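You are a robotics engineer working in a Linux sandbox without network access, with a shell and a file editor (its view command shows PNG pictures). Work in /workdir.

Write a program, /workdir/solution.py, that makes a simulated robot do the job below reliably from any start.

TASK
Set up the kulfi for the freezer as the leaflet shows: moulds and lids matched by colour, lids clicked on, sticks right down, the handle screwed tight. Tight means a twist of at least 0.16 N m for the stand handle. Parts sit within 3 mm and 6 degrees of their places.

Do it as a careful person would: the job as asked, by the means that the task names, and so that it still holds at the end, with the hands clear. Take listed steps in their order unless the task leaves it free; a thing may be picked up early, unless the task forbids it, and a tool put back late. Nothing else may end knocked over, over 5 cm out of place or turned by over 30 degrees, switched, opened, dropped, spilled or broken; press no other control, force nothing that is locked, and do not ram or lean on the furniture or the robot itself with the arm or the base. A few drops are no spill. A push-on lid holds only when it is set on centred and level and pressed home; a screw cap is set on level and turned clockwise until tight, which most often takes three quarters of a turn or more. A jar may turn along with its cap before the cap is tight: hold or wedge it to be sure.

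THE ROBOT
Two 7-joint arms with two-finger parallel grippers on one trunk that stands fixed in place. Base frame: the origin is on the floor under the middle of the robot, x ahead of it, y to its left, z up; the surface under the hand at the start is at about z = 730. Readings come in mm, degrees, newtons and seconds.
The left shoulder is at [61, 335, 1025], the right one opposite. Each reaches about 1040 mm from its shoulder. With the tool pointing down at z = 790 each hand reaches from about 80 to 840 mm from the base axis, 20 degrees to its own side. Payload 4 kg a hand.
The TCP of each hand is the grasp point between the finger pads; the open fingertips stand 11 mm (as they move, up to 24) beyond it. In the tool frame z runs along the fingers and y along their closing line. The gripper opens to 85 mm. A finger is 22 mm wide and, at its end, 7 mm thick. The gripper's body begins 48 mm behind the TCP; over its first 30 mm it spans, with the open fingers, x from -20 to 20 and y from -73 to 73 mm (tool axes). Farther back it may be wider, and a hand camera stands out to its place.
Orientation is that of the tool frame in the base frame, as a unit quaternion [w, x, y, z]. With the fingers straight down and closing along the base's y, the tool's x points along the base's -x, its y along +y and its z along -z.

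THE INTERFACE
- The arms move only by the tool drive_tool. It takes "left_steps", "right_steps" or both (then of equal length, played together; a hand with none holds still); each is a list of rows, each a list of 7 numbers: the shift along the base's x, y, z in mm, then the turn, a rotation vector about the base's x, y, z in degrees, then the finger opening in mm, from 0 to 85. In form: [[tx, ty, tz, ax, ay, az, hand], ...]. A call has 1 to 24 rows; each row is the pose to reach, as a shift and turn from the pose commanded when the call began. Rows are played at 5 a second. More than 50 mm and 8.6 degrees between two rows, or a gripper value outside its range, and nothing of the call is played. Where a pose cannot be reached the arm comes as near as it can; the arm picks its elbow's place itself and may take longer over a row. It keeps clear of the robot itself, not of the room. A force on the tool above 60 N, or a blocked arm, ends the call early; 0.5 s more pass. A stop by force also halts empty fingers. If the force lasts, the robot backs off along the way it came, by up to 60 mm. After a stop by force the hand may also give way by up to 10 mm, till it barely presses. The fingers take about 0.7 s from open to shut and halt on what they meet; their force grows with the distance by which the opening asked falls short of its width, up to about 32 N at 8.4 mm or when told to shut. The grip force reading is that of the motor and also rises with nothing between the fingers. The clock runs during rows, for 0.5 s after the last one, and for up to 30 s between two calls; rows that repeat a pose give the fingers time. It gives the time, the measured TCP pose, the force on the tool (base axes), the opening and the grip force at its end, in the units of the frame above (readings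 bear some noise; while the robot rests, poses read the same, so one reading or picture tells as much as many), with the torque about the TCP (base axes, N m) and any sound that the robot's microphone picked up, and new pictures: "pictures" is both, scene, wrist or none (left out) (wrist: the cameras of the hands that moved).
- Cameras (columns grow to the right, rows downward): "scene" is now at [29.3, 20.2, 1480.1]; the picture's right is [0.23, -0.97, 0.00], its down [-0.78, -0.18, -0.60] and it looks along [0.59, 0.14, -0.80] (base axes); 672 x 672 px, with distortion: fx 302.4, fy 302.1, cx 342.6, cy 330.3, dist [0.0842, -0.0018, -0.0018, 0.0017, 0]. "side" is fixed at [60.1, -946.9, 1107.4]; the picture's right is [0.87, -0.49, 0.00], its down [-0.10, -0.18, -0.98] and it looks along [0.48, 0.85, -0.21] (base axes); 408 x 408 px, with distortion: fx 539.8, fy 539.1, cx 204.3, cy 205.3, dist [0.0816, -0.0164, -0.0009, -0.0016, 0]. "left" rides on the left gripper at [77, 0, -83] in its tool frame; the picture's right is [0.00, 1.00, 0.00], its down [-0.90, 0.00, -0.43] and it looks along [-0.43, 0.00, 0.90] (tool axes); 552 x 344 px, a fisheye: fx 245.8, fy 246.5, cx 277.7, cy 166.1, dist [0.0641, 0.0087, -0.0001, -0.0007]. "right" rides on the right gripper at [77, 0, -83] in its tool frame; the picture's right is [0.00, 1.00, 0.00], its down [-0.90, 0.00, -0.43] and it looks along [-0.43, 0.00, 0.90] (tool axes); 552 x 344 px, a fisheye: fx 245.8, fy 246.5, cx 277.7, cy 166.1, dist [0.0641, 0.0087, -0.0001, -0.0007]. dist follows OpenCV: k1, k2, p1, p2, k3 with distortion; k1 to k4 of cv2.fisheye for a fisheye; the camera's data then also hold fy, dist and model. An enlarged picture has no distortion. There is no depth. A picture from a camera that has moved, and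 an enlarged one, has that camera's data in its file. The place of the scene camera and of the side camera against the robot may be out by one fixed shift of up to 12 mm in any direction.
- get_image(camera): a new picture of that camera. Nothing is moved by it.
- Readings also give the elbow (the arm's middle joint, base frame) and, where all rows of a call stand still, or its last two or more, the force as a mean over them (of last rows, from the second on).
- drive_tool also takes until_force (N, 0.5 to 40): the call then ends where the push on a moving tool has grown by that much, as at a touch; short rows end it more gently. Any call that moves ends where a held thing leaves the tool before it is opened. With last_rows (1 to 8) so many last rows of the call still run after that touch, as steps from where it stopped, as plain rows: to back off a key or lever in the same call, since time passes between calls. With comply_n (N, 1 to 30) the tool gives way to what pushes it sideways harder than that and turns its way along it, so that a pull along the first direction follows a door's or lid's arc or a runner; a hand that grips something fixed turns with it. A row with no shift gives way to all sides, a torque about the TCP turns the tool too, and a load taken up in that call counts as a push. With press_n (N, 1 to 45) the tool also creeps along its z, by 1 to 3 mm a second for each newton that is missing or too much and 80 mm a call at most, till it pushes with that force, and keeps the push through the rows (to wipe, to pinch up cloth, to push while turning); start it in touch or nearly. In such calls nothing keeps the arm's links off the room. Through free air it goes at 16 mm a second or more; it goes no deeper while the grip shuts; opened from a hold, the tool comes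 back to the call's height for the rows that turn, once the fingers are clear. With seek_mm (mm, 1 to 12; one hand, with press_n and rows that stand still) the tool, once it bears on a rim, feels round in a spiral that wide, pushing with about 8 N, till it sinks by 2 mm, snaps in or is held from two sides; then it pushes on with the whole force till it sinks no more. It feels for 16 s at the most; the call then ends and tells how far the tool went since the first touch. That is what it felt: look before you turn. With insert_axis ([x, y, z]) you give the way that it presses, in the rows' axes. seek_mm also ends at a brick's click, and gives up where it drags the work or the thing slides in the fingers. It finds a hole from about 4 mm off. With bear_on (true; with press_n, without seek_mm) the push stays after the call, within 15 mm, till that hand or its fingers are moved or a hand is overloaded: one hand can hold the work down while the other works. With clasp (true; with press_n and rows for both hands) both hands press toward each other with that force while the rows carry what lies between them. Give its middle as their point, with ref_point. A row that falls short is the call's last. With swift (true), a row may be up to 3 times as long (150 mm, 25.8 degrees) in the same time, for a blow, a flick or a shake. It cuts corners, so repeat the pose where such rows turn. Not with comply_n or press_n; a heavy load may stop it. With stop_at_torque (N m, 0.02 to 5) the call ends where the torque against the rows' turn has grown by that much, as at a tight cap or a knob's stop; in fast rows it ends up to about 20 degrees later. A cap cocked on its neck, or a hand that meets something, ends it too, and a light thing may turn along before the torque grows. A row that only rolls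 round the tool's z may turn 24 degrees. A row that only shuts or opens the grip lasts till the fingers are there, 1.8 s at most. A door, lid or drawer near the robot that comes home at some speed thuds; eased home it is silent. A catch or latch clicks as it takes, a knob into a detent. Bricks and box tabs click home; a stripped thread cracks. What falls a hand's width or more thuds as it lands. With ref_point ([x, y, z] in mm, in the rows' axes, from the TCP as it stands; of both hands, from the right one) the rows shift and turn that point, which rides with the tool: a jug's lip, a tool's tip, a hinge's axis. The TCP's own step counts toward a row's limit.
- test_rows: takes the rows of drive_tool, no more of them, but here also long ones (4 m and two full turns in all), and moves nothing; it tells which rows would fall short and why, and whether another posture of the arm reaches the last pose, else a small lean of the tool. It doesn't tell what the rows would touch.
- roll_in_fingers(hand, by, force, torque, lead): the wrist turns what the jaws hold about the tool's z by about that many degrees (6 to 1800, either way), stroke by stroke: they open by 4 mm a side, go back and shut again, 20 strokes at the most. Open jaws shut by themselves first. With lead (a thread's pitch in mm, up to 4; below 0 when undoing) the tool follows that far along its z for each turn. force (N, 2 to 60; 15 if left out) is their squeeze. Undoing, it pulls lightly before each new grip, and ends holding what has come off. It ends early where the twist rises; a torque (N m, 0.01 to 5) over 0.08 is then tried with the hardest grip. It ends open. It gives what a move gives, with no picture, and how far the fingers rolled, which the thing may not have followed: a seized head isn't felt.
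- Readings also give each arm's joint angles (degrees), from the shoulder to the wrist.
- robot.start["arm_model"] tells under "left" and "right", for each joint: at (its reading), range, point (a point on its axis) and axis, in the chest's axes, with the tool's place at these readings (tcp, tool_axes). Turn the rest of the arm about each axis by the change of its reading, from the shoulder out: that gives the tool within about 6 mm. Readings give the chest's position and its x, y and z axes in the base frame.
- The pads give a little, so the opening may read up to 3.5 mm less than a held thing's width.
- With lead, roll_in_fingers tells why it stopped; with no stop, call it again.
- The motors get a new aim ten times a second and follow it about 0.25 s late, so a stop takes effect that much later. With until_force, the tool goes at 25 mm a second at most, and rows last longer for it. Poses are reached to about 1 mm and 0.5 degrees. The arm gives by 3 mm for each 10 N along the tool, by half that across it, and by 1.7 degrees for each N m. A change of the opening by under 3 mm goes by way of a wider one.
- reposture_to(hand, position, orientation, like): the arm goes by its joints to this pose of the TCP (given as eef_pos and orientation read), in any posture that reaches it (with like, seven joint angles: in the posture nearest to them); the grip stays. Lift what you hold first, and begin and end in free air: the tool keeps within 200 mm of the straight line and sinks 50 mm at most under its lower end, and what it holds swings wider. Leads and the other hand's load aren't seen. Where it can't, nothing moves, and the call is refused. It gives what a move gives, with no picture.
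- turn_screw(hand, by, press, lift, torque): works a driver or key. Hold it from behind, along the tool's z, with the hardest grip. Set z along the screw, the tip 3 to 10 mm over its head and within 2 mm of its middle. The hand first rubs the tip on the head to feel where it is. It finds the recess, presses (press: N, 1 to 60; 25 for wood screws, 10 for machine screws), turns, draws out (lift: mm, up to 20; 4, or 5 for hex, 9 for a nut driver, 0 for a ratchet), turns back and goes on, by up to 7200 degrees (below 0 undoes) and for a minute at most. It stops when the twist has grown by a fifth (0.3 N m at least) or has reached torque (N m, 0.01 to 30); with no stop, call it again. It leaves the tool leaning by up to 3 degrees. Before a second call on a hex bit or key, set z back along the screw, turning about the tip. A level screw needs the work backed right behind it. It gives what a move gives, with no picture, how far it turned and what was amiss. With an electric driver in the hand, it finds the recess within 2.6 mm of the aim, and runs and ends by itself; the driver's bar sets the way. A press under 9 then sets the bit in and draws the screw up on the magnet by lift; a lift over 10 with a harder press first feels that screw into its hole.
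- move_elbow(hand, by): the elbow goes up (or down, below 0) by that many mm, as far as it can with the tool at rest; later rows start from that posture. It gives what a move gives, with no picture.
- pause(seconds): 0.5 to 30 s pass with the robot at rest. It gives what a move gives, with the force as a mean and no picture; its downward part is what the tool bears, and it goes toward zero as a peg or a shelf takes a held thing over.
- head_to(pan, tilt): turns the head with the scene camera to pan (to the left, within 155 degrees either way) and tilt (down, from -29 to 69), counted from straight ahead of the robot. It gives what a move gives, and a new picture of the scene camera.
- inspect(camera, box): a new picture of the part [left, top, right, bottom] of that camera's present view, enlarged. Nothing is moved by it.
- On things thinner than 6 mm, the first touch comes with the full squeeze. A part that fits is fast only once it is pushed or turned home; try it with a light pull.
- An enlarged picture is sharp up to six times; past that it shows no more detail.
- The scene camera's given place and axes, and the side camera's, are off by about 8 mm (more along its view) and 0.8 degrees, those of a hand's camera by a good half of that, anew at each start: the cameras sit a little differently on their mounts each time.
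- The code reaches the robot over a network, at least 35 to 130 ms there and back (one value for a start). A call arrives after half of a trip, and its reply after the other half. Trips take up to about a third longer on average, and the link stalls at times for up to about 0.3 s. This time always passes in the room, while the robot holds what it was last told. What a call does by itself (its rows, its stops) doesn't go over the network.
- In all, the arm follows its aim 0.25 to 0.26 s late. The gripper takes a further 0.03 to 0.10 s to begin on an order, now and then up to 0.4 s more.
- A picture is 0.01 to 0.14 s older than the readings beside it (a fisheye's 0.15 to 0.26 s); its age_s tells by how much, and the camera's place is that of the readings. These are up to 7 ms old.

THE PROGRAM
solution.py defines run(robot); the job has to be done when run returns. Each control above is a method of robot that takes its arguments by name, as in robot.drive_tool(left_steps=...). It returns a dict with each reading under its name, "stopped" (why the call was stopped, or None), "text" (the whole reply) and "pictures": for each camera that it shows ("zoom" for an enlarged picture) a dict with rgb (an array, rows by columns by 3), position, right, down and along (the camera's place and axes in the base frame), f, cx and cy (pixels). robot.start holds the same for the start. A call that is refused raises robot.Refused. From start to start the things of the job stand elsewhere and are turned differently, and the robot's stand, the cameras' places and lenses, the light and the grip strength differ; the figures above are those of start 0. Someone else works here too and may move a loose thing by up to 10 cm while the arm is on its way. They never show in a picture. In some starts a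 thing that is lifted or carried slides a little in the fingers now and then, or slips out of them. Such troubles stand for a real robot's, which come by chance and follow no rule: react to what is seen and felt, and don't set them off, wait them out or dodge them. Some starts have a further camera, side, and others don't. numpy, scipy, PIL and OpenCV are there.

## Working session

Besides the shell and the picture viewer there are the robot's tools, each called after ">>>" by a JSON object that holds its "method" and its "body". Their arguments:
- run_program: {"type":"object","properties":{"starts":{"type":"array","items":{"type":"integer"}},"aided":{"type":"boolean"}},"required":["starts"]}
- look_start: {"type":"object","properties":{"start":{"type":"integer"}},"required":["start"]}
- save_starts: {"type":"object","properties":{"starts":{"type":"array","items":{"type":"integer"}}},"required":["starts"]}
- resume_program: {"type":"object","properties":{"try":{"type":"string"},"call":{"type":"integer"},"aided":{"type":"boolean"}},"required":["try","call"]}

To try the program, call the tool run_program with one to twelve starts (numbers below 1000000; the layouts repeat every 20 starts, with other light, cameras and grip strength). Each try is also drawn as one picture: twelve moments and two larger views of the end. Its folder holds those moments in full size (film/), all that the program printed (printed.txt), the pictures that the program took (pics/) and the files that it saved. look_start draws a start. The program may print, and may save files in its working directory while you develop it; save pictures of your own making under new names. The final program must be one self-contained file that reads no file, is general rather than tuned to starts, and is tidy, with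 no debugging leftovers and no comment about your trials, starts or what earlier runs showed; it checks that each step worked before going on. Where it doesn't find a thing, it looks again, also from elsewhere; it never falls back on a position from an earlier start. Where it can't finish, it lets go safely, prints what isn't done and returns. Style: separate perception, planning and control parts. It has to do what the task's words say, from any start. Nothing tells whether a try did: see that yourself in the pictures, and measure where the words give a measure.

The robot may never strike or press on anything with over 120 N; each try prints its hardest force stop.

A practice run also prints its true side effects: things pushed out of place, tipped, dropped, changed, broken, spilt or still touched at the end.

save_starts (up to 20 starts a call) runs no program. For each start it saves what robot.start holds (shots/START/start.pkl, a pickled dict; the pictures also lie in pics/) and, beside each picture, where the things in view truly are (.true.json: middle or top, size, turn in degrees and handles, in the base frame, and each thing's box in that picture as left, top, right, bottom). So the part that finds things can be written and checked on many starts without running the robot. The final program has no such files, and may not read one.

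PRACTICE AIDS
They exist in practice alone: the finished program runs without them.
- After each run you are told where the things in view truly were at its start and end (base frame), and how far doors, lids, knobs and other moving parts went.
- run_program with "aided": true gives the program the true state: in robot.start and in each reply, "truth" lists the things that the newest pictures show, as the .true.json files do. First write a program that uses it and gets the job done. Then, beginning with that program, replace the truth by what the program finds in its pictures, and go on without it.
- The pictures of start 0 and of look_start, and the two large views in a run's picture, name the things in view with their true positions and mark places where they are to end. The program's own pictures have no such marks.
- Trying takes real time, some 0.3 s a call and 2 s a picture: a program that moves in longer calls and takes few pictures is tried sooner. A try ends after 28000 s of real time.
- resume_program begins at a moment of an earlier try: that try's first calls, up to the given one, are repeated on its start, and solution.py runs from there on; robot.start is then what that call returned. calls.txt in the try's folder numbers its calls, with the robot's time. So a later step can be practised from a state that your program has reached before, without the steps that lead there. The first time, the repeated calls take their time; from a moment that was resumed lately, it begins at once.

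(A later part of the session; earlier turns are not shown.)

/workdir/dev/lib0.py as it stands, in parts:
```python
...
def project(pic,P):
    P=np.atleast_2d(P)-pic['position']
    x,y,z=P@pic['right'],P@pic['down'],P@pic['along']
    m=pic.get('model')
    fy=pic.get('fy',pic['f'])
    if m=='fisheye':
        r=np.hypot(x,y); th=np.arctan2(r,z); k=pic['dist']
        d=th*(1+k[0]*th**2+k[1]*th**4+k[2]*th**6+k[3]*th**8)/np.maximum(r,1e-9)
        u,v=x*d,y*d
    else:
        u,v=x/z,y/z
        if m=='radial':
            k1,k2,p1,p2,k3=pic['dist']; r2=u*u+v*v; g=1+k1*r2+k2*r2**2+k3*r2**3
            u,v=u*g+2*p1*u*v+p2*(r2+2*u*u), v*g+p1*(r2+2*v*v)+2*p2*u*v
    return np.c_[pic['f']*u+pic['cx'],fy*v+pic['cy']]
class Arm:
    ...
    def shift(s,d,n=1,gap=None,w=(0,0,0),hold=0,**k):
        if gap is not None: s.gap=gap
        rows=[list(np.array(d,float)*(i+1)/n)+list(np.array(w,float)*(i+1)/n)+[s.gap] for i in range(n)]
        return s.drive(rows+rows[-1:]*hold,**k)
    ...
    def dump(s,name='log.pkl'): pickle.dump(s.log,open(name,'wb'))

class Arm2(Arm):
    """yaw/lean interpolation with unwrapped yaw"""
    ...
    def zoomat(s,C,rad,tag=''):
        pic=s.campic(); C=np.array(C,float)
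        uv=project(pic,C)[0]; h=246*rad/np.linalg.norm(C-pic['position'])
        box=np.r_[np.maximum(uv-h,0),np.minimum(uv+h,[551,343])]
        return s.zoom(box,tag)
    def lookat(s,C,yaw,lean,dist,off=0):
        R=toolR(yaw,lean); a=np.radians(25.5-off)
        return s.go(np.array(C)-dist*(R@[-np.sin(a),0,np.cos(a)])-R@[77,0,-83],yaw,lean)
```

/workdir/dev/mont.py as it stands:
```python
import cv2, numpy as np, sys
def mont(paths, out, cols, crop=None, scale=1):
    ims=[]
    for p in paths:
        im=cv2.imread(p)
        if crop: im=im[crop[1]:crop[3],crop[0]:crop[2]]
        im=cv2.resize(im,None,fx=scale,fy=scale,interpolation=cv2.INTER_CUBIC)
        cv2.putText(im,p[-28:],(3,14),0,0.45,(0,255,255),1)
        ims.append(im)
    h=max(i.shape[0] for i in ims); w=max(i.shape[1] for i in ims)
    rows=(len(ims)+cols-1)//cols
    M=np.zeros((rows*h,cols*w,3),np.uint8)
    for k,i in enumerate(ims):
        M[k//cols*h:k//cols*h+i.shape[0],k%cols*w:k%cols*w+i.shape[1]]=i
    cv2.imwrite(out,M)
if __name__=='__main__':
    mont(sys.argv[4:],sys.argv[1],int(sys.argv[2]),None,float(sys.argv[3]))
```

>>> {"method": "run_program", "body": {"starts": [0], "aided": true}}

```text
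start 0: the program crashed; ended at 64 s after 46 calls; force stops 0; side effects: none; picture: runs/004_start0/film.png
truly, at the start (base frame, mm): kulfi stand middle [721.0, 145.0, 764.0], turned 9.0 degrees; green kulfi mould middle [772.0, 306.0, 774.0], turned -155.0 degrees; kulfi stick middle [542.0, -19.0, 798.0], turned -84.0 degrees; orange kulfi mould middle [522.0, 311.0, 774.0], turned 8.0 degrees; kulfi stick middle [546.0, -55.0, 798.0], turned -84.0 degrees; pink kulfi mould middle [603.0, 582.0, 774.0], turned 21.0 degrees; kulfi stick middle [549.0, -91.0, 798.0], turned -84.0 degrees; green kulfi mould middle [560.0, 368.0, 779.0], turned -90.0 degrees; kulfi stick middle [553.0, -127.0, 798.0], turned -84.0 degrees; orange kulfi mould middle [650.0, 290.0, 779.0], turned -90.0 degrees; kulfi stick middle [556.0, -162.0, 798.0], turned -84.0 degrees; pink kulfi mould middle [794.0, 434.0, 774.0], turned -21.0 degrees; kulfi stick middle [560.0, -198.0, 798.0], turned -84.0 degrees; green mould lid middle [646.0, -167.0, 739.0], turned -171.0 degrees; orange mould lid middle [674.0, -86.0, 739.0], turned 165.0 degrees; pink mould lid middle [776.0, -11.0, 739.0], turned -37.0 degrees
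truly, at the end (base frame, mm): kulfi stand middle [721.0, 145.0, 764.0], turned 9.0 degrees; green kulfi mould middle [772.0, 306.0, 774.0], turned -155.0 degrees; kulfi stick middle [542.0, -19.0, 798.0], turned -84.0 degrees; orange kulfi mould middle [522.0, 311.0, 774.0], turned 8.0 degrees; kulfi stick middle [546.0, -55.0, 798.0], turned -84.0 degrees; pink kulfi mould middle [603.0, 582.0, 774.0], turned 21.0 degrees; kulfi stick middle [549.0, -91.0, 798.0], turned -84.0 degrees; green kulfi mould middle [560.0, 368.0, 779.0], turned -90.0 degrees; kulfi stick middle [553.0, -127.0, 798.0], turned -84.0 degrees; orange kulfi mould middle [650.0, 290.0, 779.0], turned -90.0 degrees; kulfi stick middle [556.0, -162.0, 798.0], turned -84.0 degrees; pink kulfi mould middle [794.0, 434.0, 774.0], turned -21.0 degrees; kulfi stick middle [560.0, -198.0, 798.0], turned -84.0 degrees; green mould lid middle [646.0, -167.0, 739.0], turned -171.0 degrees; orange mould lid middle [674.0, -86.0, 739.0], turned 165.0 degrees; pink mould lid middle [776.0, -11.0, 739.0], turned -37.0 degrees
allow a turn about the tool's z of: [170.0, -260.0]
mould t 33.2 p [496.2, 581.9, 904.9] q [0.258, 0.001, 0.966, -0.002] F [-0.2, -0.2, 0.2] T [-0.01, 0.03, 0.0] gap 85.3 0.0 j [-87.0, 47.2, -72.8, 113.1, 60.7, 33.0, 164.6] elb [64.3, 633.8, 1313.7]
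    >> left joints allow a turn about the tool's z of: [20.0, -360.0]
handle t 41.9 p [593.4, 145.6, 938.1] q [0.029, 0.967, -0.13, 0.215] F [0.0, 0.0, 0.1] T [0.02, -0.03, 0.02] gap 85.3 0.0 j [6.2, 27.1, -19.8, 100.4, 23.4, 30.7, -24.5] elb [248.6, 315.8, 1401.9]
    >> left joints allow a turn about the tool's z of: [230.0, -220.0]
handle t 50.6 p [474.1, 150.1, 903.7] q [0.261, -0.001, 0.965, 0.002] F [2.3, -0.2, -0.3] T [-0.03, -0.02, 0.0] gap 85.3 0.1 j [-4.4, 27.3, -52.0, 124.6, 78.5, 40.9, 75.4] elb [248.7, 351.9, 1400.8]
    >> left joints allow a turn about the tool's z of: [100.0, -360.0]
lid t 59.4 p [686.5, -89.2, 887.7] q [0.025, 0.968, -0.126, 0.215] F [0.8, -0.2, 0.3] T [0.03, 0.03, 0.02] gap 85.3 0.0 j [31.1, 54.5, -16.2, 56.5, 30.7, 50.2, -39.0] elb [354.3, 157.0, 1269.6]
    >> left joints allow a turn about the tool's z of: [230.0, -180.0]
Traceback (most recent call last):
  File "solution.py", line 15, in run
    L.lookat(np.array(C)+[0,0,60],y,l,d,o); L.lookat(C,y,l,d,o); L.show(name)
    ~~~~~~~~^^^^^^^^^^^^^^^^^^^^^^^^^^^^^^
  File "/workdir/dev/lib0.py", line 91, in lookat
    return s.go(np.array(C)-dist*(R@[-np.sin(a),0,np.cos(a)])-R@[77,0,-83],yaw,lean)
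           ~~~~^^^^^^^^^^^^^^^^^^^^^^^^^^^^^^^^^^^^^^^^^^^^^^^^^^^^^^^^^^^^^^^^^^^^^
  File "/workdir/dev/lib0.py", line 78, in go
    s.drive([list(q-s.p)+list(Rot.from_matrix(R@s.R.T).as_rotvec(degrees=True))+[s.gap] for q,R in part],**k)
    ~~~~~~~^^^^^^^^^^^^^^^^^^^^^^^^^^^^^^^^^^^^^^^^^^^^^^^^^^^^^^^^^^^^^^^^^^^^^^^^^^^^^^^^^^^^^^^^^^^^^^^^^^
  File "/workdir/dev/lib0.py", line 31, in drive
    s.r=s.robot.drive_tool(**{s.side+'_steps':[[float(x) for x in r] for r in rows]},**k)
        ~~~~~~~~~~~~~~~~~~^^^^^^^^^^^^^^^^^^^^^^^^^^^^^^^^^^^^^^^^^^^^^^^^^^^^^^^^^^^^^^^
Refused: row 1 steps farther than a row can; nothing moved
```

```bash
cd /workdir; grep -v "joints allow" runs/004_start0/printed.txt | cut -c1-220 | head -16; python3 dev/mont.py dev/v/b.png 5 0.72 $(ls runs/004_start0/pics/*_zoom.png | sed -n '1p;3p;7p;9p;11p;2p;8p;12p;13,17p')
```

```text
(-180, -10, 230) t 2.2 p [647.1, 145.1, 876.5] q [0.085, 0.001, 0.996, 0.001] F [0.4, -0.1, 0.3] T [-0.02, 0.0, 0.01] gap 85.3 0.0 j [8.9, 45.1, -19.3, 74.5, 21.3, 54.5, 147.1] elb [354.7, 289.8, 1323.0]
(-105, 0, 230) t 5.5 p [711.3, 107.4, 902.2] q [0.003, -0.61, 0.792, -0.001] F [0.2, -0.5, 1.0] T [0.01, 0.01, -0.01] gap 85.3 0.1 j [17.7, 62.5, -5.4, 29.1, 5.0, 88.2, 84.5] elb [417.9, 225.3, 1224.0]
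(-60, 10, 230) t 8.0 p [720.4, 144.9, 910.7] q [0.046, 0.862, -0.499, 0.075] F [-0.5, 0.3, -0.1] T [0.03, 0.03, 0.03] gap 85.3 0.1 j [11.8, 54.0, -0.8, 46.5, -7.3, 73.1, 49.6] elb [394.1, 267.4, 1273.0]
(-15, 20, 230) t 10.4 p [756.8, 134.3, 896.3] q [0.022, 0.977, -0.128, 0.172] F [-0.9, 0.1, 0.5] T [0.04, 0.0, -0.01] gap 85.3 0.0 j [21.0, 50.2, 12.0, 60.3, -11.9, 50.6, 6.0] elb [365.8, 217.6, 1292.1]
(-15, 35, 320) t 12.4 p [654.1, 163.0, 988.6] q [0.039, 0.945, -0.124, 0.299] F [0.0, 0.1, -1.3] T [0.0, 0.0, 0.01] gap 85.3 0.0 j [23.3, 24.2, 10.6, 98.1, -11.2, 23.2, 9.0] elb [223.1, 265.4, 1407.5]
(60, 10, 240) t 15.6 p [742.2, 181.8, 905.6] q [-0.043, 0.863, 0.498, 0.074] F [0.7, 0.6, 0.6] T [-0.01, 0.01, 0.01] gap 85.3 0.1 j [25.0, 63.0, 36.6, 32.2, -23.1, 86.3, -66.8] elb [404.6, 178.1, 1214.6]
mould t 24.2 p [614.1, 578.4, 938.6] q [0.028, 0.968, -0.127, 0.213] F [-0.4, -0.7, 0.6] T [0.0, 0.0, 0.0] gap 85.3 0.2 j [-23.9, 34.7, 15.7, 85.0, -37.0, 50.6, 71.8] elb [279.0, 433.2, 1367.3]
mould t 33.2 p [496.2, 581.9, 904.9] q [0.258, 0.001, 0.966, -0.002] F [-0.2, -0.2, 0.2] T [-0.01, 0.03, 0.0] gap 85.3 0.0 j [-87.0, 47.2, -72.8, 113.1, 60.7, 33.0, 164.6] elb [64.3, 633.8, 1313.7]
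handle t 41.9 p [593.4, 145.6, 938.1] q [0.029, 0.967, -0.13, 0.215] F [0.0, 0.0, 0.1] T [0.02, -0.03, 0.02] gap 85.3 0.0 j [6.2, 27.1, -19.8, 100.4, 23.4, 30.7, -24.5] elb [248.6, 315.8, 1401.9]
handle t 50.6 p [474.1, 150.1, 903.7] q [0.261, -0.001, 0.965, 0.002] F [2.3, -0.2, -0.3] T [-0.03, -0.02, 0.0] gap 85.3 0.1 j [-4.4, 27.3, -52.0, 124.6, 78.5, 40.9, 75.4] elb [248.7, 351.9, 1400.8]
lid t 59.4 p [686.5, -89.2, 887.7] q [0.025, 0.968, -0.126, 0.215] F [0.8, -0.2, 0.3] T [0.03, 0.03, 0.02] gap 85.3 0.0 j [31.1, 54.5, -16.2, 56.5, 30.7, 50.2, -39.0] elb [354.3, 157.0, 1269.6]
Traceback (most recent call last):
```

View /workdir/dev/v/b.png

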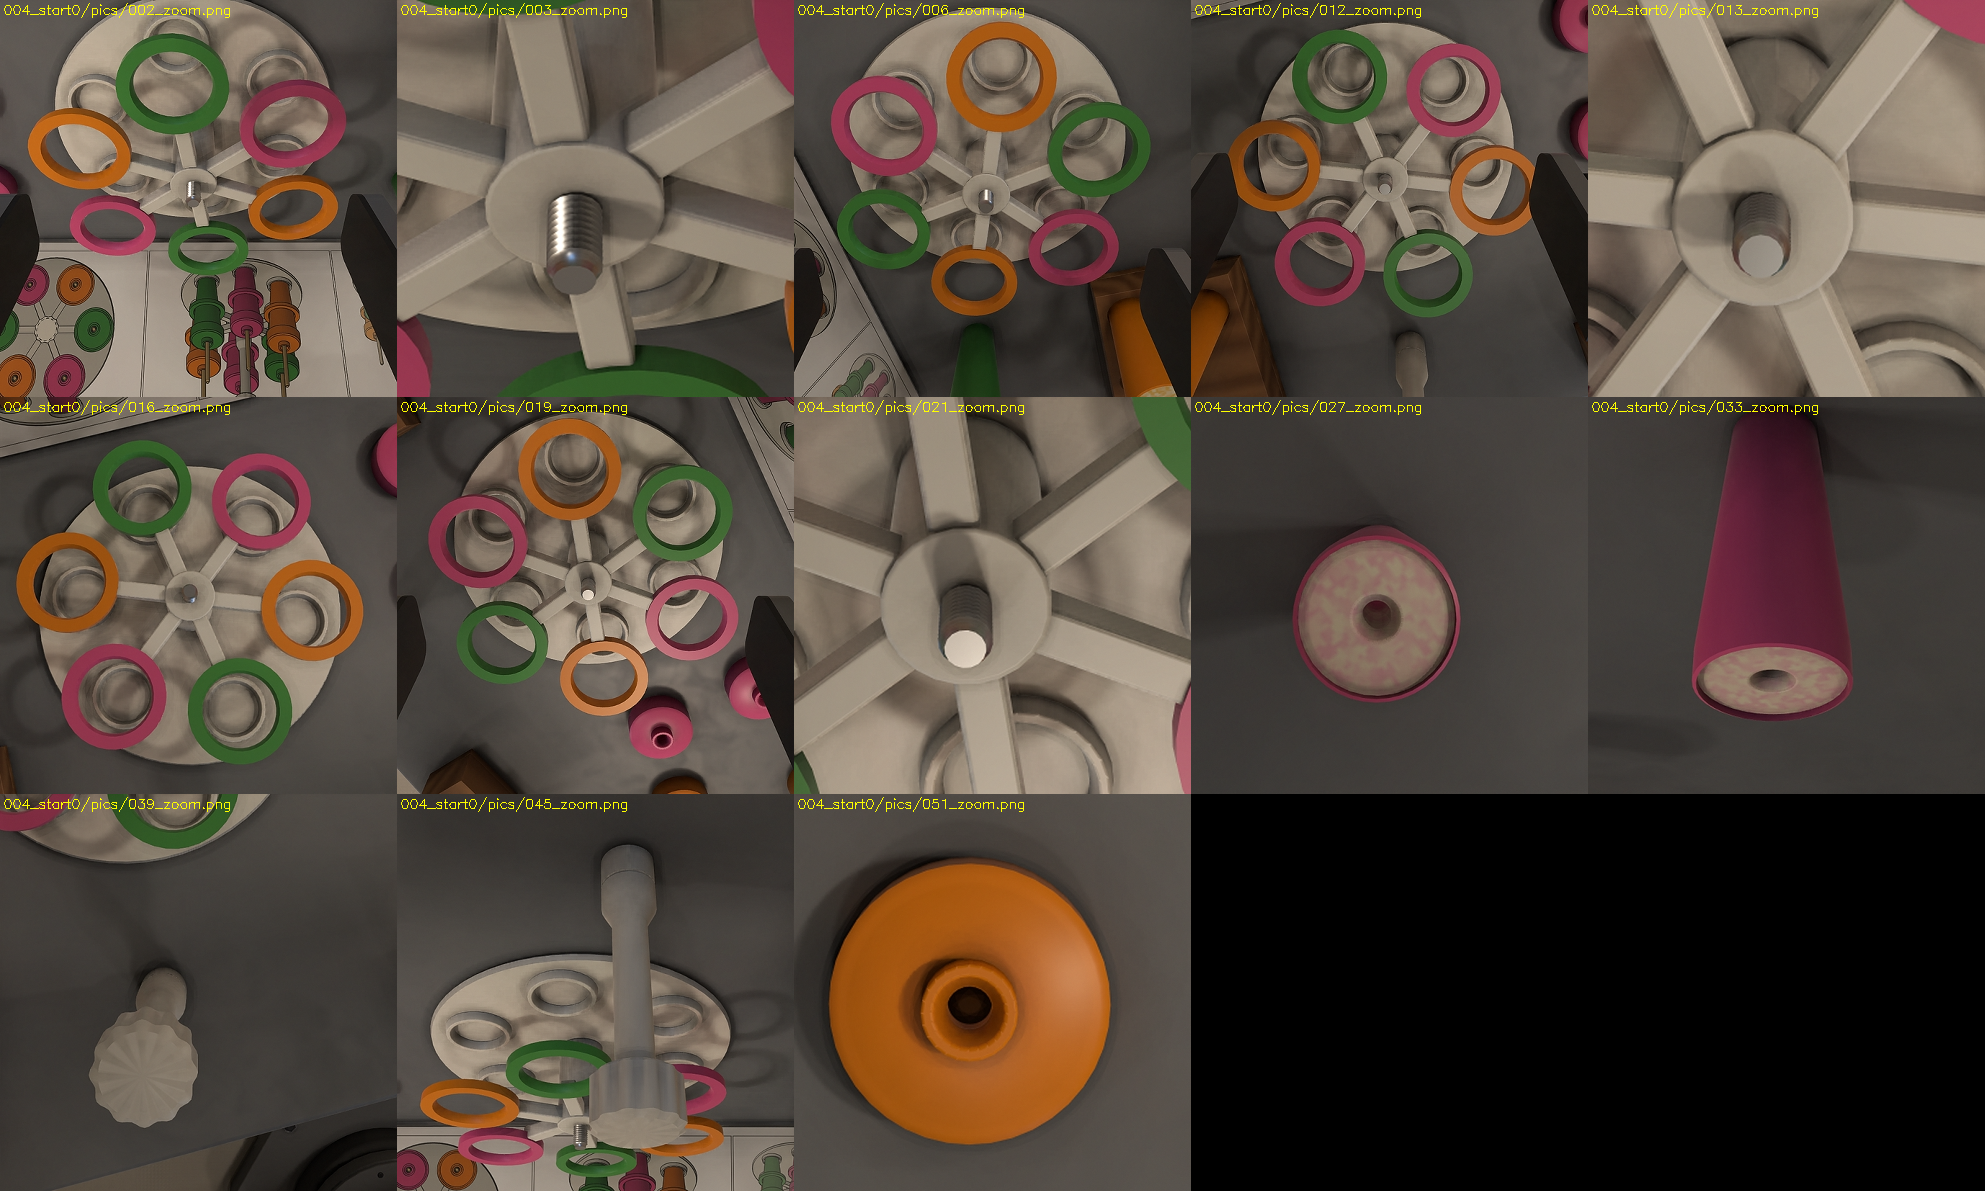

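```bash
cd /workdir; mkdir -p dev/src; cat > dev/core0.py <<'EOF'
import numpy as np, cv2, json
from scipy.spatial.transform import Rotation as Rot
from scipy.optimize import least_squares
from lib0 import project as _project
def load(path):
    d=json.load(open(path[:-4]+'.json'))
    d={k:(np.array(v) if isinstance(v,list) else v) for k,v in d.items()}
    d['rgb']=cv2.imread(path)[:,:,::-1].copy(); return d
def corrected(pic,m):
    A=np.array([pic['right'],pic['down'],pic['along']])
    B=Rot.from_rotvec(m[3:],degrees=True).as_matrix().T@A
    return dict(pic,position=pic['position']+m[:3]@A,right=B[0],down=B[1],along=B[2])
project=_project
def chroma(rgb,c):
    r,g,b=np.moveaxis(rgb.astype(np.float32),-1,0); s=r+g+b+20
    if c=='pink': return (r+b-2*g)/s
    if c=='green': return (2*g-r-b)/s
    if c=='orange': return np.minimum(r-b,2.5*(g-b))/s
    if c=='white': return np.log(s)*0.5
def outline(prof,eye,step=2.0):
    """returns i,t,theta, tangent, outward"""
    prof=np.array(prof,float); n=len(prof)
    d=np.roll(prof,-1,0)-prof; N=np.c_[d[:,1],-d[:,0]]/np.maximum(np.linalg.norm(d,axis=1),1e-9)[:,None]
    rho,phi=np.hypot(*eye[:2]),np.arctan2(eye[1],eye[0]); out=[]
    for i in range(n):
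        r,z=prof[i]; a,b=N[i-1],N[i]
        if r>0 and a[0]*b[1]-a[1]*b[0]>0:
            th=np.linspace(0,2*np.pi,max(12,int(2*np.pi*r/step)),endpoint=False)
            e=np.c_[rho*np.cos(th-phi)-r,np.full(len(th),eye[2]-z)]
            th=th[(e@a>0)!=(e@b>0)]; m=a+b
            for t in th: out.append([i,0,t,-np.sin(t),np.cos(t),0,m[0]*np.cos(t),m[0]*np.sin(t),m[1]])
        if b[0]>1e-6:
            c=(r-b[1]*(eye[2]-z)/b[0])/max(rho,1e-9)
            if abs(c)<1:
                k=max(1,int(np.linalg.norm(d[i])/step))
                for t in (phi+np.arccos(c),phi-np.arccos(c)):
                    for s in (np.arange(k)+.5)/k: out.append([i,s,t,d[i,0]*np.cos(t),d[i,0]*np.sin(t),d[i,1],b[0]*np.cos(t),b[0]*np.sin(t),b[1]])
    return np.array(out)
def pts(prof,o):
    prof=np.array(prof,float); i=o[:,0].astype(int)
    rz=prof[i]*(1-o[:,1:2])+prof[(i+1)%len(prof)]*o[:,1:2]
    return np.c_[rz[:,0]*np.cos(o[:,2]),rz[:,0]*np.sin(o[:,2]),rz[:,1]]
def normals(pic,P,T,O):
    uv=project(pic,P); t=project(pic,P+.01*T)-uv; n=np.c_[t[:,1],-t[:,0]]; n/=np.linalg.norm(n,axis=1)[:,None]+1e-12
    s=np.sign(((project(pic,P+.01*O)-uv)*n).sum(1)); return uv,n*s[:,None]
def samp(im,xy): return cv2.remap(im,xy[...,0].astype(np.float32),xy[...,1].astype(np.float32),cv2.INTER_LINEAR,borderMode=cv2.BORDER_REPLICATE)
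def edges(pic,c,uv,n,w,thr=.1):
    rgb=pic['rgb'].astype(np.float32); ch=cv2.GaussianBlur(chroma(rgb,c),(0,0),.8)
    s=np.arange(-w-2,w+2.01,.5); v=samp(ch,uv[:,None]+n[:,None]*s[None,:,None])
    g=v[:,:-8]-v[:,8:]; s=s[4:-4]; k=g.argmax(1); st=g.max(1); e=s[k]
    q=np.arange(-3,3.01,.5)
    for _ in range(2):
        col=samp(rgb,uv[:,None]+n[:,None]*(e[:,None]+q)[...,None])
        a,b=col[:,:2].mean(1),col[:,-2:].mean(1); d=a-b
        f=((col-b[:,None])*d[:,None]).sum(2)/((d*d).sum(1)[:,None]+1e-6)
        e=e+np.clip((f.mean(1)-.5)*6.5,-1,1)
    H,W=ch.shape; xy=uv+n*e[:,None]
    ok=(st>thr)&(xy>4).all(1)&(xy[:,0]<W-5)&(xy[:,1]<H-5)
    return xy,ok
EOF
cat > dev/cal0.py <<'EOF'
import sys,glob; sys.path.insert(0,'/workdir/dev')
from core0 import *
Z=sorted(glob.glob('/workdir/runs/004_start0/pics/*_zoom.png'))
pics=[load(p) for p in Z[0:12:2]]+[load(p) for p in np.array(sorted(glob.glob('/workdir/runs/003_start0/pics/*_zoom.png')))[[0,1,5,6,7]]]
cols=['green','orange','pink']*2
x=np.r_[np.zeros(6),721,145,9,64,781,25,18.5,18.5,6,0,0]
def prof(x): return [(x[12],-x[14]),(x[11],-x[14]),(x[11],0),(x[13],0)]
def cen(x,k): a=np.radians(x[8]+60*k); return np.array([x[6]+x[9]*np.cos(a),x[7]+x[9]*np.sin(a),x[10]])
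def cp(p,x): q=corrected(p,x[:6]); return q
for w in (16,10,6,3,2,2):
    obs=[]
    for p in pics:
        q=cp(p,x)
        for k in range(6):
            o=outline(prof(x),q['position']-cen(x,k)); P=pts(prof(x),o)+cen(x,k)
            uv,n=normals(q,P,o[:,3:6],o[:,6:9]); xy,ok=edges(q,cols[k],uv,n,w)
            obs.append((p,k,o[ok],xy[ok],n[ok]))
    def res(x): return np.concatenate([((project(cp(p,x),pts(prof(x),o)+cen(x,k))+x[15:17]-xy)*n).sum(1) for p,k,o,xy,n in obs])
    r=least_squares(res,x,loss='cauchy',f_scale=w/4); x=r.x
    print(w,len(r.fun),np.median(abs(r.fun)),np.round(x,2))
i=0
for j,p in enumerate(pics):
    ob=obs[6*j:6*j+6]
    def rs(d): return np.concatenate([((project(cp(p,x),pts(prof(x),o)+cen(x,k)+d)+x[15:17]-xy)*n).sum(1) for p,k,o,xy,n in ob])
    r=least_squares(rs,np.zeros(3),loss='cauchy',f_scale=.5); print(j,np.round(r.x,2),np.median(abs(r.fun)).round(3))
np.save('/workdir/dev/m0.npy',x)
EOF
python3 dev/cal0.py
```

```text
16 8173 1.1982979403130143 [ 6.6000e-01 -2.0000e-02  1.0820e+01 -7.1000e-01  7.5000e-01 -2.0000e-02
  7.2053e+02  1.4505e+02  8.4900e+00  6.3100e+01  7.8529e+02  2.5510e+01
  1.8020e+01  1.8730e+01  4.6500e+00  5.1000e-01  6.5300e+00]
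10 9239 0.6969998041582461 [ 7.8000e-01  4.0000e-02  1.0920e+01 -5.2000e-01  8.6000e-01 -3.0000e-02
  7.2045e+02  1.4501e+02  8.4600e+00  6.3080e+01  7.8584e+02  2.5830e+01
  1.8420e+01  1.9390e+01  4.8500e+00  1.5900e+00  4.3300e+00]
6 9342 0.6567796120815032 [ 8.8000e-01 -1.1000e-01  1.0990e+01 -4.8000e-01  8.4000e-01 -1.0000e-02
  7.2044e+02  1.4503e+02  8.4500e+00  6.3060e+01  7.8588e+02  2.5870e+01
  1.8470e+01  1.9500e+01  4.8900e+00  1.6000e+00  3.5200e+00]
3 9353 0.5804195550147 [ 1.0400e+00 -2.4000e-01  1.1180e+01 -4.1000e-01  7.9000e-01  0.0000e+00
  7.2045e+02  1.4506e+02  8.4400e+00  6.3040e+01  7.8584e+02  2.5880e+01
  1.8490e+01  1.9510e+01  4.9100e+00  1.4200e+00  2.4200e+00]
2 9347 0.5404396255996358 [ 1.2700e+00 -4.2000e-01  1.1270e+01 -3.7000e-01  7.4000e-01  1.0000e-02
  7.2046e+02  1.4507e+02  8.4200e+00  6.3020e+01  7.8583e+02  2.5890e+01
  1.8520e+01  1.9550e+01  4.9400e+00  1.5000e+00  1.6100e+00]
2 9354 0.5389530034313972 [ 1.2700e+00 -4.9000e-01  1.1280e+01 -3.7000e-01  7.4000e-01  1.0000e-02
  7.2047e+02  1.4507e+02  8.4300e+00  6.3030e+01  7.8581e+02  2.5890e+01
  1.8530e+01  1.9560e+01  4.9300e+00  1.5200e+00  1.5100e+00]
0 [0.01 0.07 0.15] 0.198
1 [ 0.21  0.11 -0.26] 0.29
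2 [-0.39  0.16 -1.35] 0.243
3 [-0.05 -0.2   0.53] 0.316
4 [0.81 0.1  0.75] 0.204
5 [0.13 0.3  0.19] 0.306
6 [-0.21  0.17 -0.48] 0.27
7 [ 0.09 -0.25  0.01] 0.271
8 [-0.06 -0.46 -1.05] 0.304
9 [-0.04  0.02 -0.17] 0.237
10 [-0.06  0.2   0.22] 0.251
```

```bash
cd /workdir; cat > dev/cal1.py <<'EOF'
import sys,glob; sys.path.insert(0,'/workdir/dev')
from core0 import *
np.set_printoptions(suppress=True,linewidth=200)
Z=sorted(glob.glob('/workdir/runs/004_start0/pics/*_zoom.png'))
pics=[load(p) for p in Z[0:12:2]]+[load(p) for p in np.array(sorted(glob.glob('/workdir/runs/003_start0/pics/*_zoom.png')))[[0,1,5,6,7]]]
cols=['green','orange','pink']*2
x=np.r_[np.load('/workdir/dev/m0.npy'),0,0,0,0]
def prof(x): return [(x[12],-x[14]),(x[11],-x[14]),(x[11],0),(x[13],0)]
def cen(x,k): a=np.radians(x[8]+60*k); return np.array([x[6]+x[9]*np.cos(a),x[7]+x[9]*np.sin(a),x[10]])
def cp(p,x):
    q=corrected(p,x[:6]); s=p['f']/245.8
    q.update(f=p['f']*(1+x[17]/100),fy=p['f']*(1+x[18]/100),cx=p['cx']+x[15]+s*x[19],cy=p['cy']+x[16]+s*x[20]); return q
for free in ([*range(15)],[*range(17)],[*range(19)],[*range(15),19,20],[*range(21)]):
  x[15:]=0
  for w in (6,3,2):
    obs=[]
    for p in pics:
        q=cp(p,x)
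        for k in range(6):
            o=outline(prof(x),q['position']-cen(x,k)); P=pts(prof(x),o)+cen(x,k)
            uv,n=normals(q,P,o[:,3:6],o[:,6:9]); xy,ok=edges(q,cols[k],uv,n,w)
            obs.append((p,k,o[ok],xy[ok],n[ok]))
    def res(y):
        z=x.copy(); z[free]=y
        return np.concatenate([((project(cp(p,z),pts(prof(z),o)+cen(z,k))-xy)*n).sum(1) for p,k,o,xy,n in obs])
    r=least_squares(res,x[free],loss='cauchy',f_scale=w/4); x[free]=r.x
  print(len(r.fun),np.median(abs(r.fun)).round(3),np.round(x,2))
for j,p in enumerate(pics):
    ob=obs[6*j:6*j+6]; C=np.r_[x[6:8],x[10]]
    def rs(d): return np.concatenate([((project(cp(p,x),Rot.from_rotvec(d[3:],degrees=True).apply(pts(prof(x),o)+cen(x,k)-C)+C+d[:3])-xy)*n).sum(1) for p,k,o,xy,n in ob])
    r=least_squares(rs,np.zeros(6),loss='cauchy',f_scale=.5); print(j,np.round(r.x,2),np.median(abs(r.fun)).round(3),p['f'],p['cx'],p['cy'])
EOF
python3 dev/cal1.py
```

```text
9380 0.547 [  0.78  -0.86  11.12  -0.34   0.72   0.02 720.43 145.07   8.43  63.03 786.02  25.89  18.54  19.58   4.94   0.     0.     0.     0.     0.     0.  ]
9381 0.551 [  1.25  -0.52  11.25  -0.37   0.74   0.01 720.46 145.06   8.42  63.04 785.84  25.9   18.55  19.57   4.94   1.5    1.43   0.     0.     0.     0.  ]
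9386 0.544 [  1.26  -0.59  11.96  -0.36   0.76   0.   720.46 145.07   8.43  63.03 785.88  25.9   18.55  19.58   4.94   1.65   1.08  -0.33  -0.31   0.     0.  ]
9395 0.554 [ -0.02  -2.82  11.27  -0.14   0.46   0.07 720.43 145.     8.41  63.13 785.74  25.94  18.55  19.61   4.89   0.     0.     0.     0.    -2.05  -2.92]
9389 0.537 [  0.58  -1.5   11.13  -0.23   0.5    0.02 720.49 145.02   8.44  63.17 785.26  25.96  18.58  19.56   4.88   2.04   5.23   0.12   0.15  -2.03  -3.14]
0 [ 0.03 -0.01  0.17  0.08 -0.03  0.08] 0.199 536.7 277.8 154.1
1 [ 0.26  0.12 -0.08 -0.16  0.14  0.14] 0.173 563.6 274.9 223.7
2 [-0.32  0.23 -1.28 -0.27  0.04 -0.02] 0.169 567.1 280.7 277.7
3 [ 0.1  -0.11  0.56 -0.11 -0.37 -0.09] 0.156 518.4 280.8 101.4
4 [ 0.12  0.    0.06 -0.07  0.07 -0.04] 0.184 837.5 276.6 279.9
5 [ 0.    0.34  0.18  0.06 -0.23 -0.  ] 0.158 568.3 276.5 153.8
6 [-0.17  0.13 -0.26  0.05  0.16  0.06] 0.212 619.4 279.5 282.1
7 [ 0.4  -0.49  0.16  0.11 -0.05  0.06] 0.205 686.8 268.0 119.1
8 [-0.01 -0.52 -0.39 -0.26  0.13 -0.03] 0.209 627.3 420.1 271.5
9 [-0.45  0.14 -0.13 -0.07 -0.12 -0.06] 0.173 754.2 445.9 276.2
10 [-0.07  0.06  0.06 -0.03 -0.15  0.03] 0.174 636.2 158.8 510.2
```

```bash
cd /workdir; cat > solution.py <<'EOF'
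import sys; sys.path.insert(0,'/workdir/dev')
from lib0 import *
import time
def run(robot):
    L=Arm2(robot,'left')
    C=np.array([721,145,785.])
    def shot(tag):
        L.zoomat(C,100,tag); print(tag,L.r['t'],L.p,L.r['left_orientation'],L.r['left_joint angles'])
    def wait(s): L.r=robot.pause(seconds=s)
    L.lookat(C,-15,15,240,-5); shot('A0'); wait(.5); shot('A1'); wait(2); shot('A2')
    for d in ([0,0,40],[30,0,0],[0,30,0],[0,-30,0]):
        L.shift(d,2); wait(1); shot('B%s'%d)
        L.shift(-np.array(d),2); wait(1); shot('A')
    for k in range(6):
        L.shift([0.3,0,0],1); print(L.p)
    for k in range(6):
        L.shift([-0.3,0,0],1); print(L.p)
    for by in (-60,-60):
        L.r=robot.move_elbow(hand='left',by=by); wait(1); shot('elbow')
    L.r=robot.move_elbow(hand='left',by=150); wait(1); shot('elbow')
    for y,l,d,o in [(-45,15,240,-5),(-75,15,240,-5),(-105,0,240,-5),(-150,-10,240,-5),(-15,0,240,-5),(-15,30,240,-5),(30,15,240,-5),(75,10,240,-5),(-15,15,330,-5)]:
        L.lookat(C,y,l,d,o); wait(1); shot(str((y,l,d)))
    L.dump()
EOF
```

```text
(no output)
```

>>> {"method": "run_program", "body": {"starts": [0], "aided": true}}

```text
start 0: the program crashed; ended at 72 s after 66 calls; force stops 0; side effects: none; picture: runs/005_start0/film.png
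truly, at the start (base frame, mm): kulfi stand middle [721.0, 145.0, 764.0], turned 9.0 degrees; green kulfi mould middle [772.0, 306.0, 774.0], turned -155.0 degrees; kulfi stick middle [542.0, -19.0, 798.0], turned -84.0 degrees; orange kulfi mould middle [522.0, 311.0, 774.0], turned 8.0 degrees; kulfi stick middle [546.0, -55.0, 798.0], turned -84.0 degrees; pink kulfi mould middle [603.0, 582.0, 774.0], turned 21.0 degrees; kulfi stick middle [549.0, -91.0, 798.0], turned -84.0 degrees; green kulfi mould middle [560.0, 368.0, 779.0], turned -90.0 degrees; kulfi stick middle [553.0, -127.0, 798.0], turned -84.0 degrees; orange kulfi mould middle [650.0, 290.0, 779.0], turned -90.0 degrees; kulfi stick middle [556.0, -162.0, 798.0], turned -84.0 degrees; pink kulfi mould middle [794.0, 434.0, 774.0], turned -21.0 degrees; kulfi stick middle [560.0, -198.0, 798.0], turned -84.0 degrees; green mould lid middle [646.0, -167.0, 739.0], turned -171.0 degrees; orange mould lid middle [674.0, -86.0, 739.0], turned 165.0 degrees; pink mould lid middle [776.0, -11.0, 739.0], turned -37.0 degrees
truly, at the end (base frame, mm): kulfi stand middle [721.0, 145.0, 764.0], turned 9.0 degrees; green kulfi mould middle [772.0, 306.0, 774.0], turned -155.0 degrees; kulfi stick middle [542.0, -19.0, 798.0], turned -84.0 degrees; orange kulfi mould middle [522.0, 311.0, 774.0], turned 8.0 degrees; kulfi stick middle [546.0, -55.0, 798.0], turned -84.0 degrees; pink kulfi mould middle [603.0, 582.0, 774.0], turned 21.0 degrees; kulfi stick middle [549.0, -91.0, 798.0], turned -84.0 degrees; green kulfi mould middle [560.0, 368.0, 779.0], turned -90.0 degrees; kulfi stick middle [553.0, -127.0, 798.0], turned -84.0 degrees; orange kulfi mould middle [650.0, 290.0, 779.0], turned -90.0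 degrees; kulfi stick middle [556.0, -162.0, 798.0], turned -84.0 degrees; pink kulfi mould middle [794.0, 434.0, 774.0], turned -21.0 degrees; kulfi stick middle [560.0, -198.0, 798.0], turned -84.0 degrees; green mould lid middle [646.0, -167.0, 739.0], turned -171.0 degrees; orange mould lid middle [674.0, -86.0, 739.0], turned 165.0 degrees; pink mould lid middle [776.0, -11.0, 739.0], turned -37.0 degrees
6, 0.983, -0.13, 0.13] [24.6, 50.1, 15.4, 55.4, -13.1, 60.7, 3.9]
A 31.7 [731.1 141.5 915.7] [0.016, 0.983, -0.13, 0.13] [22.8, 48.7, 16.4, 58.5, -14.8, 59.3, 7.7]
[732.2 141.8 916.2]
[732.1 141.8 916.1]
[733.2 141.9 916.1]
[733.1 141.8 916. ]
[733.1 141.8 916.1]
[733.1 141.8 916. ]
[733.1 141.8 916.1]
[733.1 141.8 916. ]
[733.1 141.8 916.1]
[733.1 141.8 916.1]
[732.  142.7 916.1]
[732.  142.7 916.1]
elbow 45.4 [732.1 142.7 916.1] [0.017, 0.983, -0.13, 0.13] [38.5, 57.5, 60.1, 59.3, -53.9, 71.4, 26.5]
elbow 48.9 [732.1 142.7 916.1] [0.017, 0.983, -0.13, 0.13] [42.6, 67.3, 84.9, 59.5, -75.9, 84.4, 32.3]
elbow 53.4 [732.1 142.7 916. ] [0.017, 0.983, -0.13, 0.13] [25.6, 49.4, 23.5, 58.5, -21.2, 60.4, 11.2]
(-45, 15, 240) 56.7 [728.8 137.2 916.3] [0.049, 0.916, -0.379, 0.122] [17.5, 50.0, 12.3, 55.1, -19.8, 63.9, 41.3]
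(-75, 15, 240) 60.1 [723.9 134.3 916.4] [0.078, 0.786, -0.604, 0.103] [11.6, 54.8, 3.4, 44.7, -16.8, 74.8, 69.0]
(-105, 0, 240) 63.6 [709.1 100.8 909.1] [-0.002, -0.61, 0.792, 0.002] [20.3, 63.1, 5.2, 26.2, -4.8, 91.1, 86.8]
(-150, -10, 240) 67.5 [664.5 111.7 899. ] [0.086, -0.258, 0.962, 0.024] [24.5, 47.8, 1.7, 61.4, 7.7, 64.9, 123.7]
Traceback (most recent call last):
  File "solution.py", line 22, in run
    L.lookat(C,y,l,d,o); wait(1); shot(str((y,l,d)))
    ~~~~~~~~^^^^^^^^^^^
  File "/workdir/dev/lib0.py", line 91, in lookat
    return s.go(np.array(C)-dist*(R@[-np.sin(a),0,np.cos(a)])-R@[77,0,-83],yaw,lean)
           ~~~~^^^^^^^^^^^^^^^^^^^^^^^^^^^^^^^^^^^^^^^^^^^^^^^^^^^^^^^^^^^^^^^^^^^^^
  File "/workdir/dev/lib0.py", line 78, in go
    s.drive([list(q-s.p)+list(Rot.from_matrix(R@s.R.T).as_rotvec(degrees=True))+[s.gap] for q,R in part],**k)
    ~~~~~~~^^^^^^^^^^^^^^^^^^^^^^^^^^^^^^^^^^^^^^^^^^^^^^^^^^^^^^^^^^^^^^^^^^^^^^^^^^^^^^^^^^^^^^^^^^^^^^^^^^
  File "/workdir/dev/lib0.py", line 31, in drive
    s.r=s.robot.drive_tool(**{s.side+'_steps':[[float(x) for x in r] for r in rows]},**k)
        ~~~~~~~~~~~~~~~~~~^^^^^^^^^^^^^^^^^^^^^^^^^^^^^^^^^^^^^^^^^^^^^^^^^^^^^^^^^^^^^^^
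Refused: row 1 steps farther than a row can; nothing moved
```

```bash
cd /workdir; cat > dev/cal2.py <<'EOF'
import sys,glob; sys.path.insert(0,'/workdir/dev')
from core0 import *
np.set_printoptions(suppress=True,linewidth=200)
Z=sorted(glob.glob('/workdir/runs/005_start0/pics/*_zoom.png'))
tags=[l[:95] for l in open('/workdir/runs/005_start0/printed.txt') if l[0] in 'ABe(']
pics=[load(p) for p in Z]
cols=['green','orange','pink']*2
x=np.array([0.78,-0.86,11.12,-0.34,0.72,0.02,720.43,145.07,8.43,63.03,786.02,25.89,18.54,19.58,4.94])
def prof(x): return [(x[12],-x[14]),(x[11],-x[14]),(x[11],0),(x[13],0)]
def cen(x,k): a=np.radians(x[8]+60*k); return np.array([x[6]+x[9]*np.cos(a),x[7]+x[9]*np.sin(a),x[10]])
C=np.r_[x[6:8],x[10]]
for j,p in enumerate(pics):
    q=corrected(p,x[:6]); d=np.zeros(6)
    T=lambda P,d: Rot.from_rotvec(d[3:],degrees=True).apply(P-C)+C+d[:3]
    for w in (6,2):
        ob=[]
        for k in range(6):
            o=outline(prof(x),q['position']-cen(x,k)); P=pts(prof(x),o)+cen(x,k)
            uv,n=normals(q,T(P,d),o[:,3:6],o[:,6:9]); xy,ok=edges(q,cols[k],uv,n,w)
            ob.append((P[ok],xy[ok],n[ok]))
        P,xy,n=[np.concatenate(a) for a in zip(*ob)]
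        r=least_squares(lambda d:((project(q,T(P,d))-xy)*n).sum(1),d,loss='cauchy',f_scale=.5); d=r.x
    print(np.round(r.x,2),np.median(abs(r.fun)).round(2),tags[j].strip())
EOF
python3 dev/cal2.py
```

```text
[-0.16  0.47  0.5  -0.26 -0.23 -0.01] 0.15 A0 6.2 [732.  142.3 915.3] [0.017, 0.983, -0.13, 0.131] [22.6, 48.8, 16.2, 58.3, -14.6, 59.3, 7
[-0.11  0.52 -0.14 -0.28 -0.21  0.03] 0.17 A1 7.3 [732.1 142.3 915.8] [0.016, 0.983, -0.13, 0.13] [22.5, 48.8, 16.2, 58.3, -14.6, 59.4, 7.
[-0.12  0.5  -0.13 -0.28 -0.21  0.03] 0.16 A2 10.0 [732.1 142.3 915.8] [0.016, 0.983, -0.13, 0.13] [22.5, 48.8, 16.2, 58.3, -14.6, 59.4, 7
[ 0.08  0.05  0.15 -0.3  -0.25  0.03] 0.16 B[0, 0, 40] 12.8 [732.2 142.5 955.7] [0.016, 0.983, -0.13, 0.13] [22.3, 47.2, 16.4, 53.9, -13.9
[-0.13  0.33  0.22 -0.27 -0.19  0.03] 0.16 A 15.5 [732.  142.5 916.3] [0.016, 0.983, -0.13, 0.13] [22.3, 48.8, 15.7, 58.3, -14.2, 59.3, 7.
[-0.1   0.26 -0.06 -0.26 -0.18  0.03] 0.17 B[30, 0, 0] 18.2 [761.6 142.  916.2] [0.017, 0.983, -0.13, 0.13] [20.5, 53.4, 15.5, 48.5, -14.4
[-0.08  0.39 -0.08 -0.29 -0.21  0.03] 0.15 A 20.9 [732.2 142.4 916.1] [0.016, 0.983, -0.13, 0.13] [22.2, 48.7, 15.4, 58.3, -13.9, 59.3, 7.
[-0.15  0.3   0.06 -0.24 -0.21  0.04] 0.16 B[0, 30, 0] 23.6 [732.2 172.4 916.3] [0.016, 0.983, -0.13, 0.13] [19.4, 47.6, 14.7, 60.5, -14.0
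[-0.06  0.32 -0.23 -0.3  -0.18  0.02] 0.15 A 26.3 [731.8 141.9 915.6] [0.016, 0.983, -0.13, 0.13] [22.1, 48.7, 15.0, 58.3, -13.5, 59.2, 7.
[ 0.21  0.43 -0.27 -0.35 -0.16  0.02] 0.16 B[0, -30, 0] 29.0 [731.8 111.8 916.6] [0.016, 0.983, -0.13, 0.13] [24.6, 50.1, 15.4, 55.4, -13.
[-0.04  0.37  0.17 -0.3  -0.19  0.04] 0.16 A 31.7 [731.1 141.5 915.7] [0.016, 0.983, -0.13, 0.13] [22.8, 48.7, 16.4, 58.5, -14.8, 59.3, 7.
[ 0.14  0.22  0.   -0.3  -0.22  0.01] 0.15 elbow 45.4 [732.1 142.7 916.1] [0.017, 0.983, -0.13, 0.13] [38.5, 57.5, 60.1, 59.3, -53.9, 71.4
[ 0.15  0.25 -0.01 -0.3  -0.22  0.01] 0.15 elbow 48.9 [732.1 142.7 916.1] [0.017, 0.983, -0.13, 0.13] [42.6, 67.3, 84.9, 59.5, -75.9, 84.4
[ 0.19  0.23 -0.03 -0.3  -0.21  0.02] 0.15 elbow 53.4 [732.1 142.7 916. ] [0.017, 0.983, -0.13, 0.13] [25.6, 49.4, 23.5, 58.5, -21.2, 60.4
[ 0.15  0.31  0.2  -0.37 -0.02  0.03] 0.17 (-45, 15, 240) 56.7 [728.8 137.2 916.3] [0.049, 0.916, -0.379, 0.122] [17.5, 50.0, 12.3, 55.1,
[ 0.31  0.36 -0.06 -0.31  0.1   0.02] 0.13 (-75, 15, 240) 60.1 [723.9 134.3 916.4] [0.078, 0.786, -0.604, 0.103] [11.6, 54.8, 3.4, 44.7, -
[ 0.11  0.11 -0.16 -0.14  0.22  0.07] 0.16 (-105, 0, 240) 63.6 [709.1 100.8 909.1] [-0.002, -0.61, 0.792, 0.002] [20.3, 63.1, 5.2, 26.2, -
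[ 0.04  0.02 -0.41  0.04  0.18  0.1 ] 0.16 (-150, -10, 240) 67.5 [664.5 111.7 899. ] [0.086, -0.258, 0.962, 0.024] [24.5, 47.8, 1.7, 61.4,
```

```bash
cd /workdir; sed -e 's#^Z=.*#Z=sorted(glob.glob("/workdir/runs/005_start0/pics/*_zoom.png"))#' -e 's#^pics=.*#pics=[load(Z[i]) for i in (1,3,5,7,9,14,15,16,17)]#' dev/cal1.py > dev/cal3.py; python3 dev/cal3.py
```

```text
7729 0.253 [  1.7   -1.96  12.65  -0.54   0.5   -0.18 720.54 145.24   8.62  62.91 784.82  25.86  18.52  19.45   4.9    0.     0.     0.     0.     0.     0.  ]
7730 0.246 [  1.21  -2.23  12.69  -0.52   0.47  -0.18 720.53 145.24   8.64  62.91 784.82  25.86  18.52  19.45   4.9   -1.64  -0.93   0.     0.     0.     0.  ]
7727 0.244 [  1.21  -2.24  11.33  -0.57   0.46  -0.17 720.53 145.24   8.63  62.89 784.77  25.85  18.52  19.44   4.9   -1.69  -0.44   0.64   0.62   0.     0.  ]
7727 0.25 [  1.93  -1.96  12.62  -0.53   0.56  -0.18 720.53 145.25   8.61  62.91 784.84  25.86  18.53  19.45   4.9    0.     0.     0.     0.     0.51  -0.07]
7728 0.241 [  1.38  -2.19  11.08  -0.63   0.54  -0.18 720.52 145.25   8.63  62.87 784.8   25.84  18.51  19.44   4.91  -2.03  -0.62   0.77   0.77   0.69   0.38]
0 [-0.1   0.16 -0.06 -0.02 -0.03  0.  ] 0.149 585.7 276.4 213.7
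1 [-0.01  0.01  0.01 -0.04 -0.07 -0.  ] 0.159 710.3 274.7 236.2
2 [-0.02 -0.18  0.1   0.    0.    0.  ] 0.163 589.1 253.3 134.0
3 [-0.05  0.01  0.01  0.02 -0.03  0.01] 0.151 579.1 188.5 235.9
4 [ 0.12 -0.01 -0.04 -0.09  0.01 -0.  ] 0.15 583.0 364.6 191.1
5 [ 0.06 -0.07  0.28 -0.06 -0.    0.01] 0.156 585.7 276.4 213.7
6 [ 0.11  0.01  0.01 -0.02 -0.04 -0.01] 0.133 586.4 276.4 216.7
7 [-0.09  0.08 -0.03 -0.   -0.06 -0.01] 0.154 589.1 280.9 211.9
8 [ 0.1   0.07 -0.21 -0.06 -0.13 -0.03] 0.164 586.4 276.4 216.7
```

```bash
cd /workdir; cat > dev/dims.py <<'EOF'
import sys,glob; sys.path.insert(0,'/workdir/dev')
from core0 import *
np.set_printoptions(suppress=True,linewidth=200)
M=np.array([1.5,-1.7,12.2,-0.5,0.55,-0.15])
D='/workdir/runs/004_start0/pics/'
def fit(name,files,c,x,prof,free,ws=(14,8,4,3,2),thr=.1):
    pics=[corrected(load(f),M) for f in files]; x=np.array(x,float)
    for w in ws:
        obs=[]
        for q in pics:
            o=outline(prof(x),q['position']-x[:3],1.); P=pts(prof(x),o)+x[:3]
            uv,n=normals(q,P,o[:,3:6],o[:,6:9]); xy,ok=edges(q,c,uv,n,w,thr); obs.append((q,o[ok],xy[ok],n[ok]))
        x0=x.copy()
        def res(y):
            z=x.copy(); z[free]=y
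            return np.concatenate([((project(q,pts(prof(z),o)+z[:3])-xy)*n).sum(1) for q,o,xy,n in obs]+[.3*(z-x0)])
        r=least_squares(res,x[free],loss='cauchy',f_scale=w/4); x[free]=r.x
    print(name,len(r.fun),np.median(abs(r.fun)).round(2),np.round(x,2))
    ims=[]
    for q in pics:
        o=outline(prof(x),q['position']-x[:3],1.); im=np.clip(q['rgb'][:,:,::-1]*1.5,0,255).astype(np.uint8).copy()
        for u,v in project(q,pts(prof(x),o)+x[:3]): cv2.circle(im,(int(round(u)),int(round(v))),1,(255,255,0),-1)
        ims.append(im)
    return ims
ims=fit('mould',[D+'027_zoom.png',D+'033_zoom.png'],'pink',[603,582,730,13,20.5,88],lambda x:[(0,0),(x[3],0),(x[4],x[5]),(0,x[5])],[0,1,2,3,4,5])[1:]
hp=lambda x:[(0,0),(x[3],0),(x[3],x[4]),(x[5],x[6]),(x[5],x[7]),(x[8],x[7]),(x[8],x[9]),(0,x[9])]
ims+=fit('handle',[D+'039_zoom.png',D+'045_zoom.png'],'white',[573,167,730,11,24,7,30,96,16,114],hp,list(range(10)),(30,20,14,8,4,3,2),.05)
lp=lambda x:[(0,0),(x[3],0),(x[3],x[4]),(x[5],x[6]),(x[5],x[7]),(0,x[7])]
ims+=fit('lid',[D+'051_zoom.png'],'orange',[674,-86,730,24,11,8,14,19],lp,[0,1,3])
cv2.imwrite('/workdir/dev/v/a.png',cv2.resize(np.hstack(ims),None,fx=.8,fy=.8,interpolation=cv2.INTER_AREA))
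EOF
python3 dev/dims.py
```

```text
mould 575 0.37 [602.64 581.28 730.32  12.69  20.91  86.81]
handle 527 0.57 [570.23 166.44 731.34  10.88  25.67  10.73  24.13  99.99  15.49 117.74]
lid 210 0.18 [673.55 -85.38 730.    23.79  11.     8.    14.    19.  ]
```

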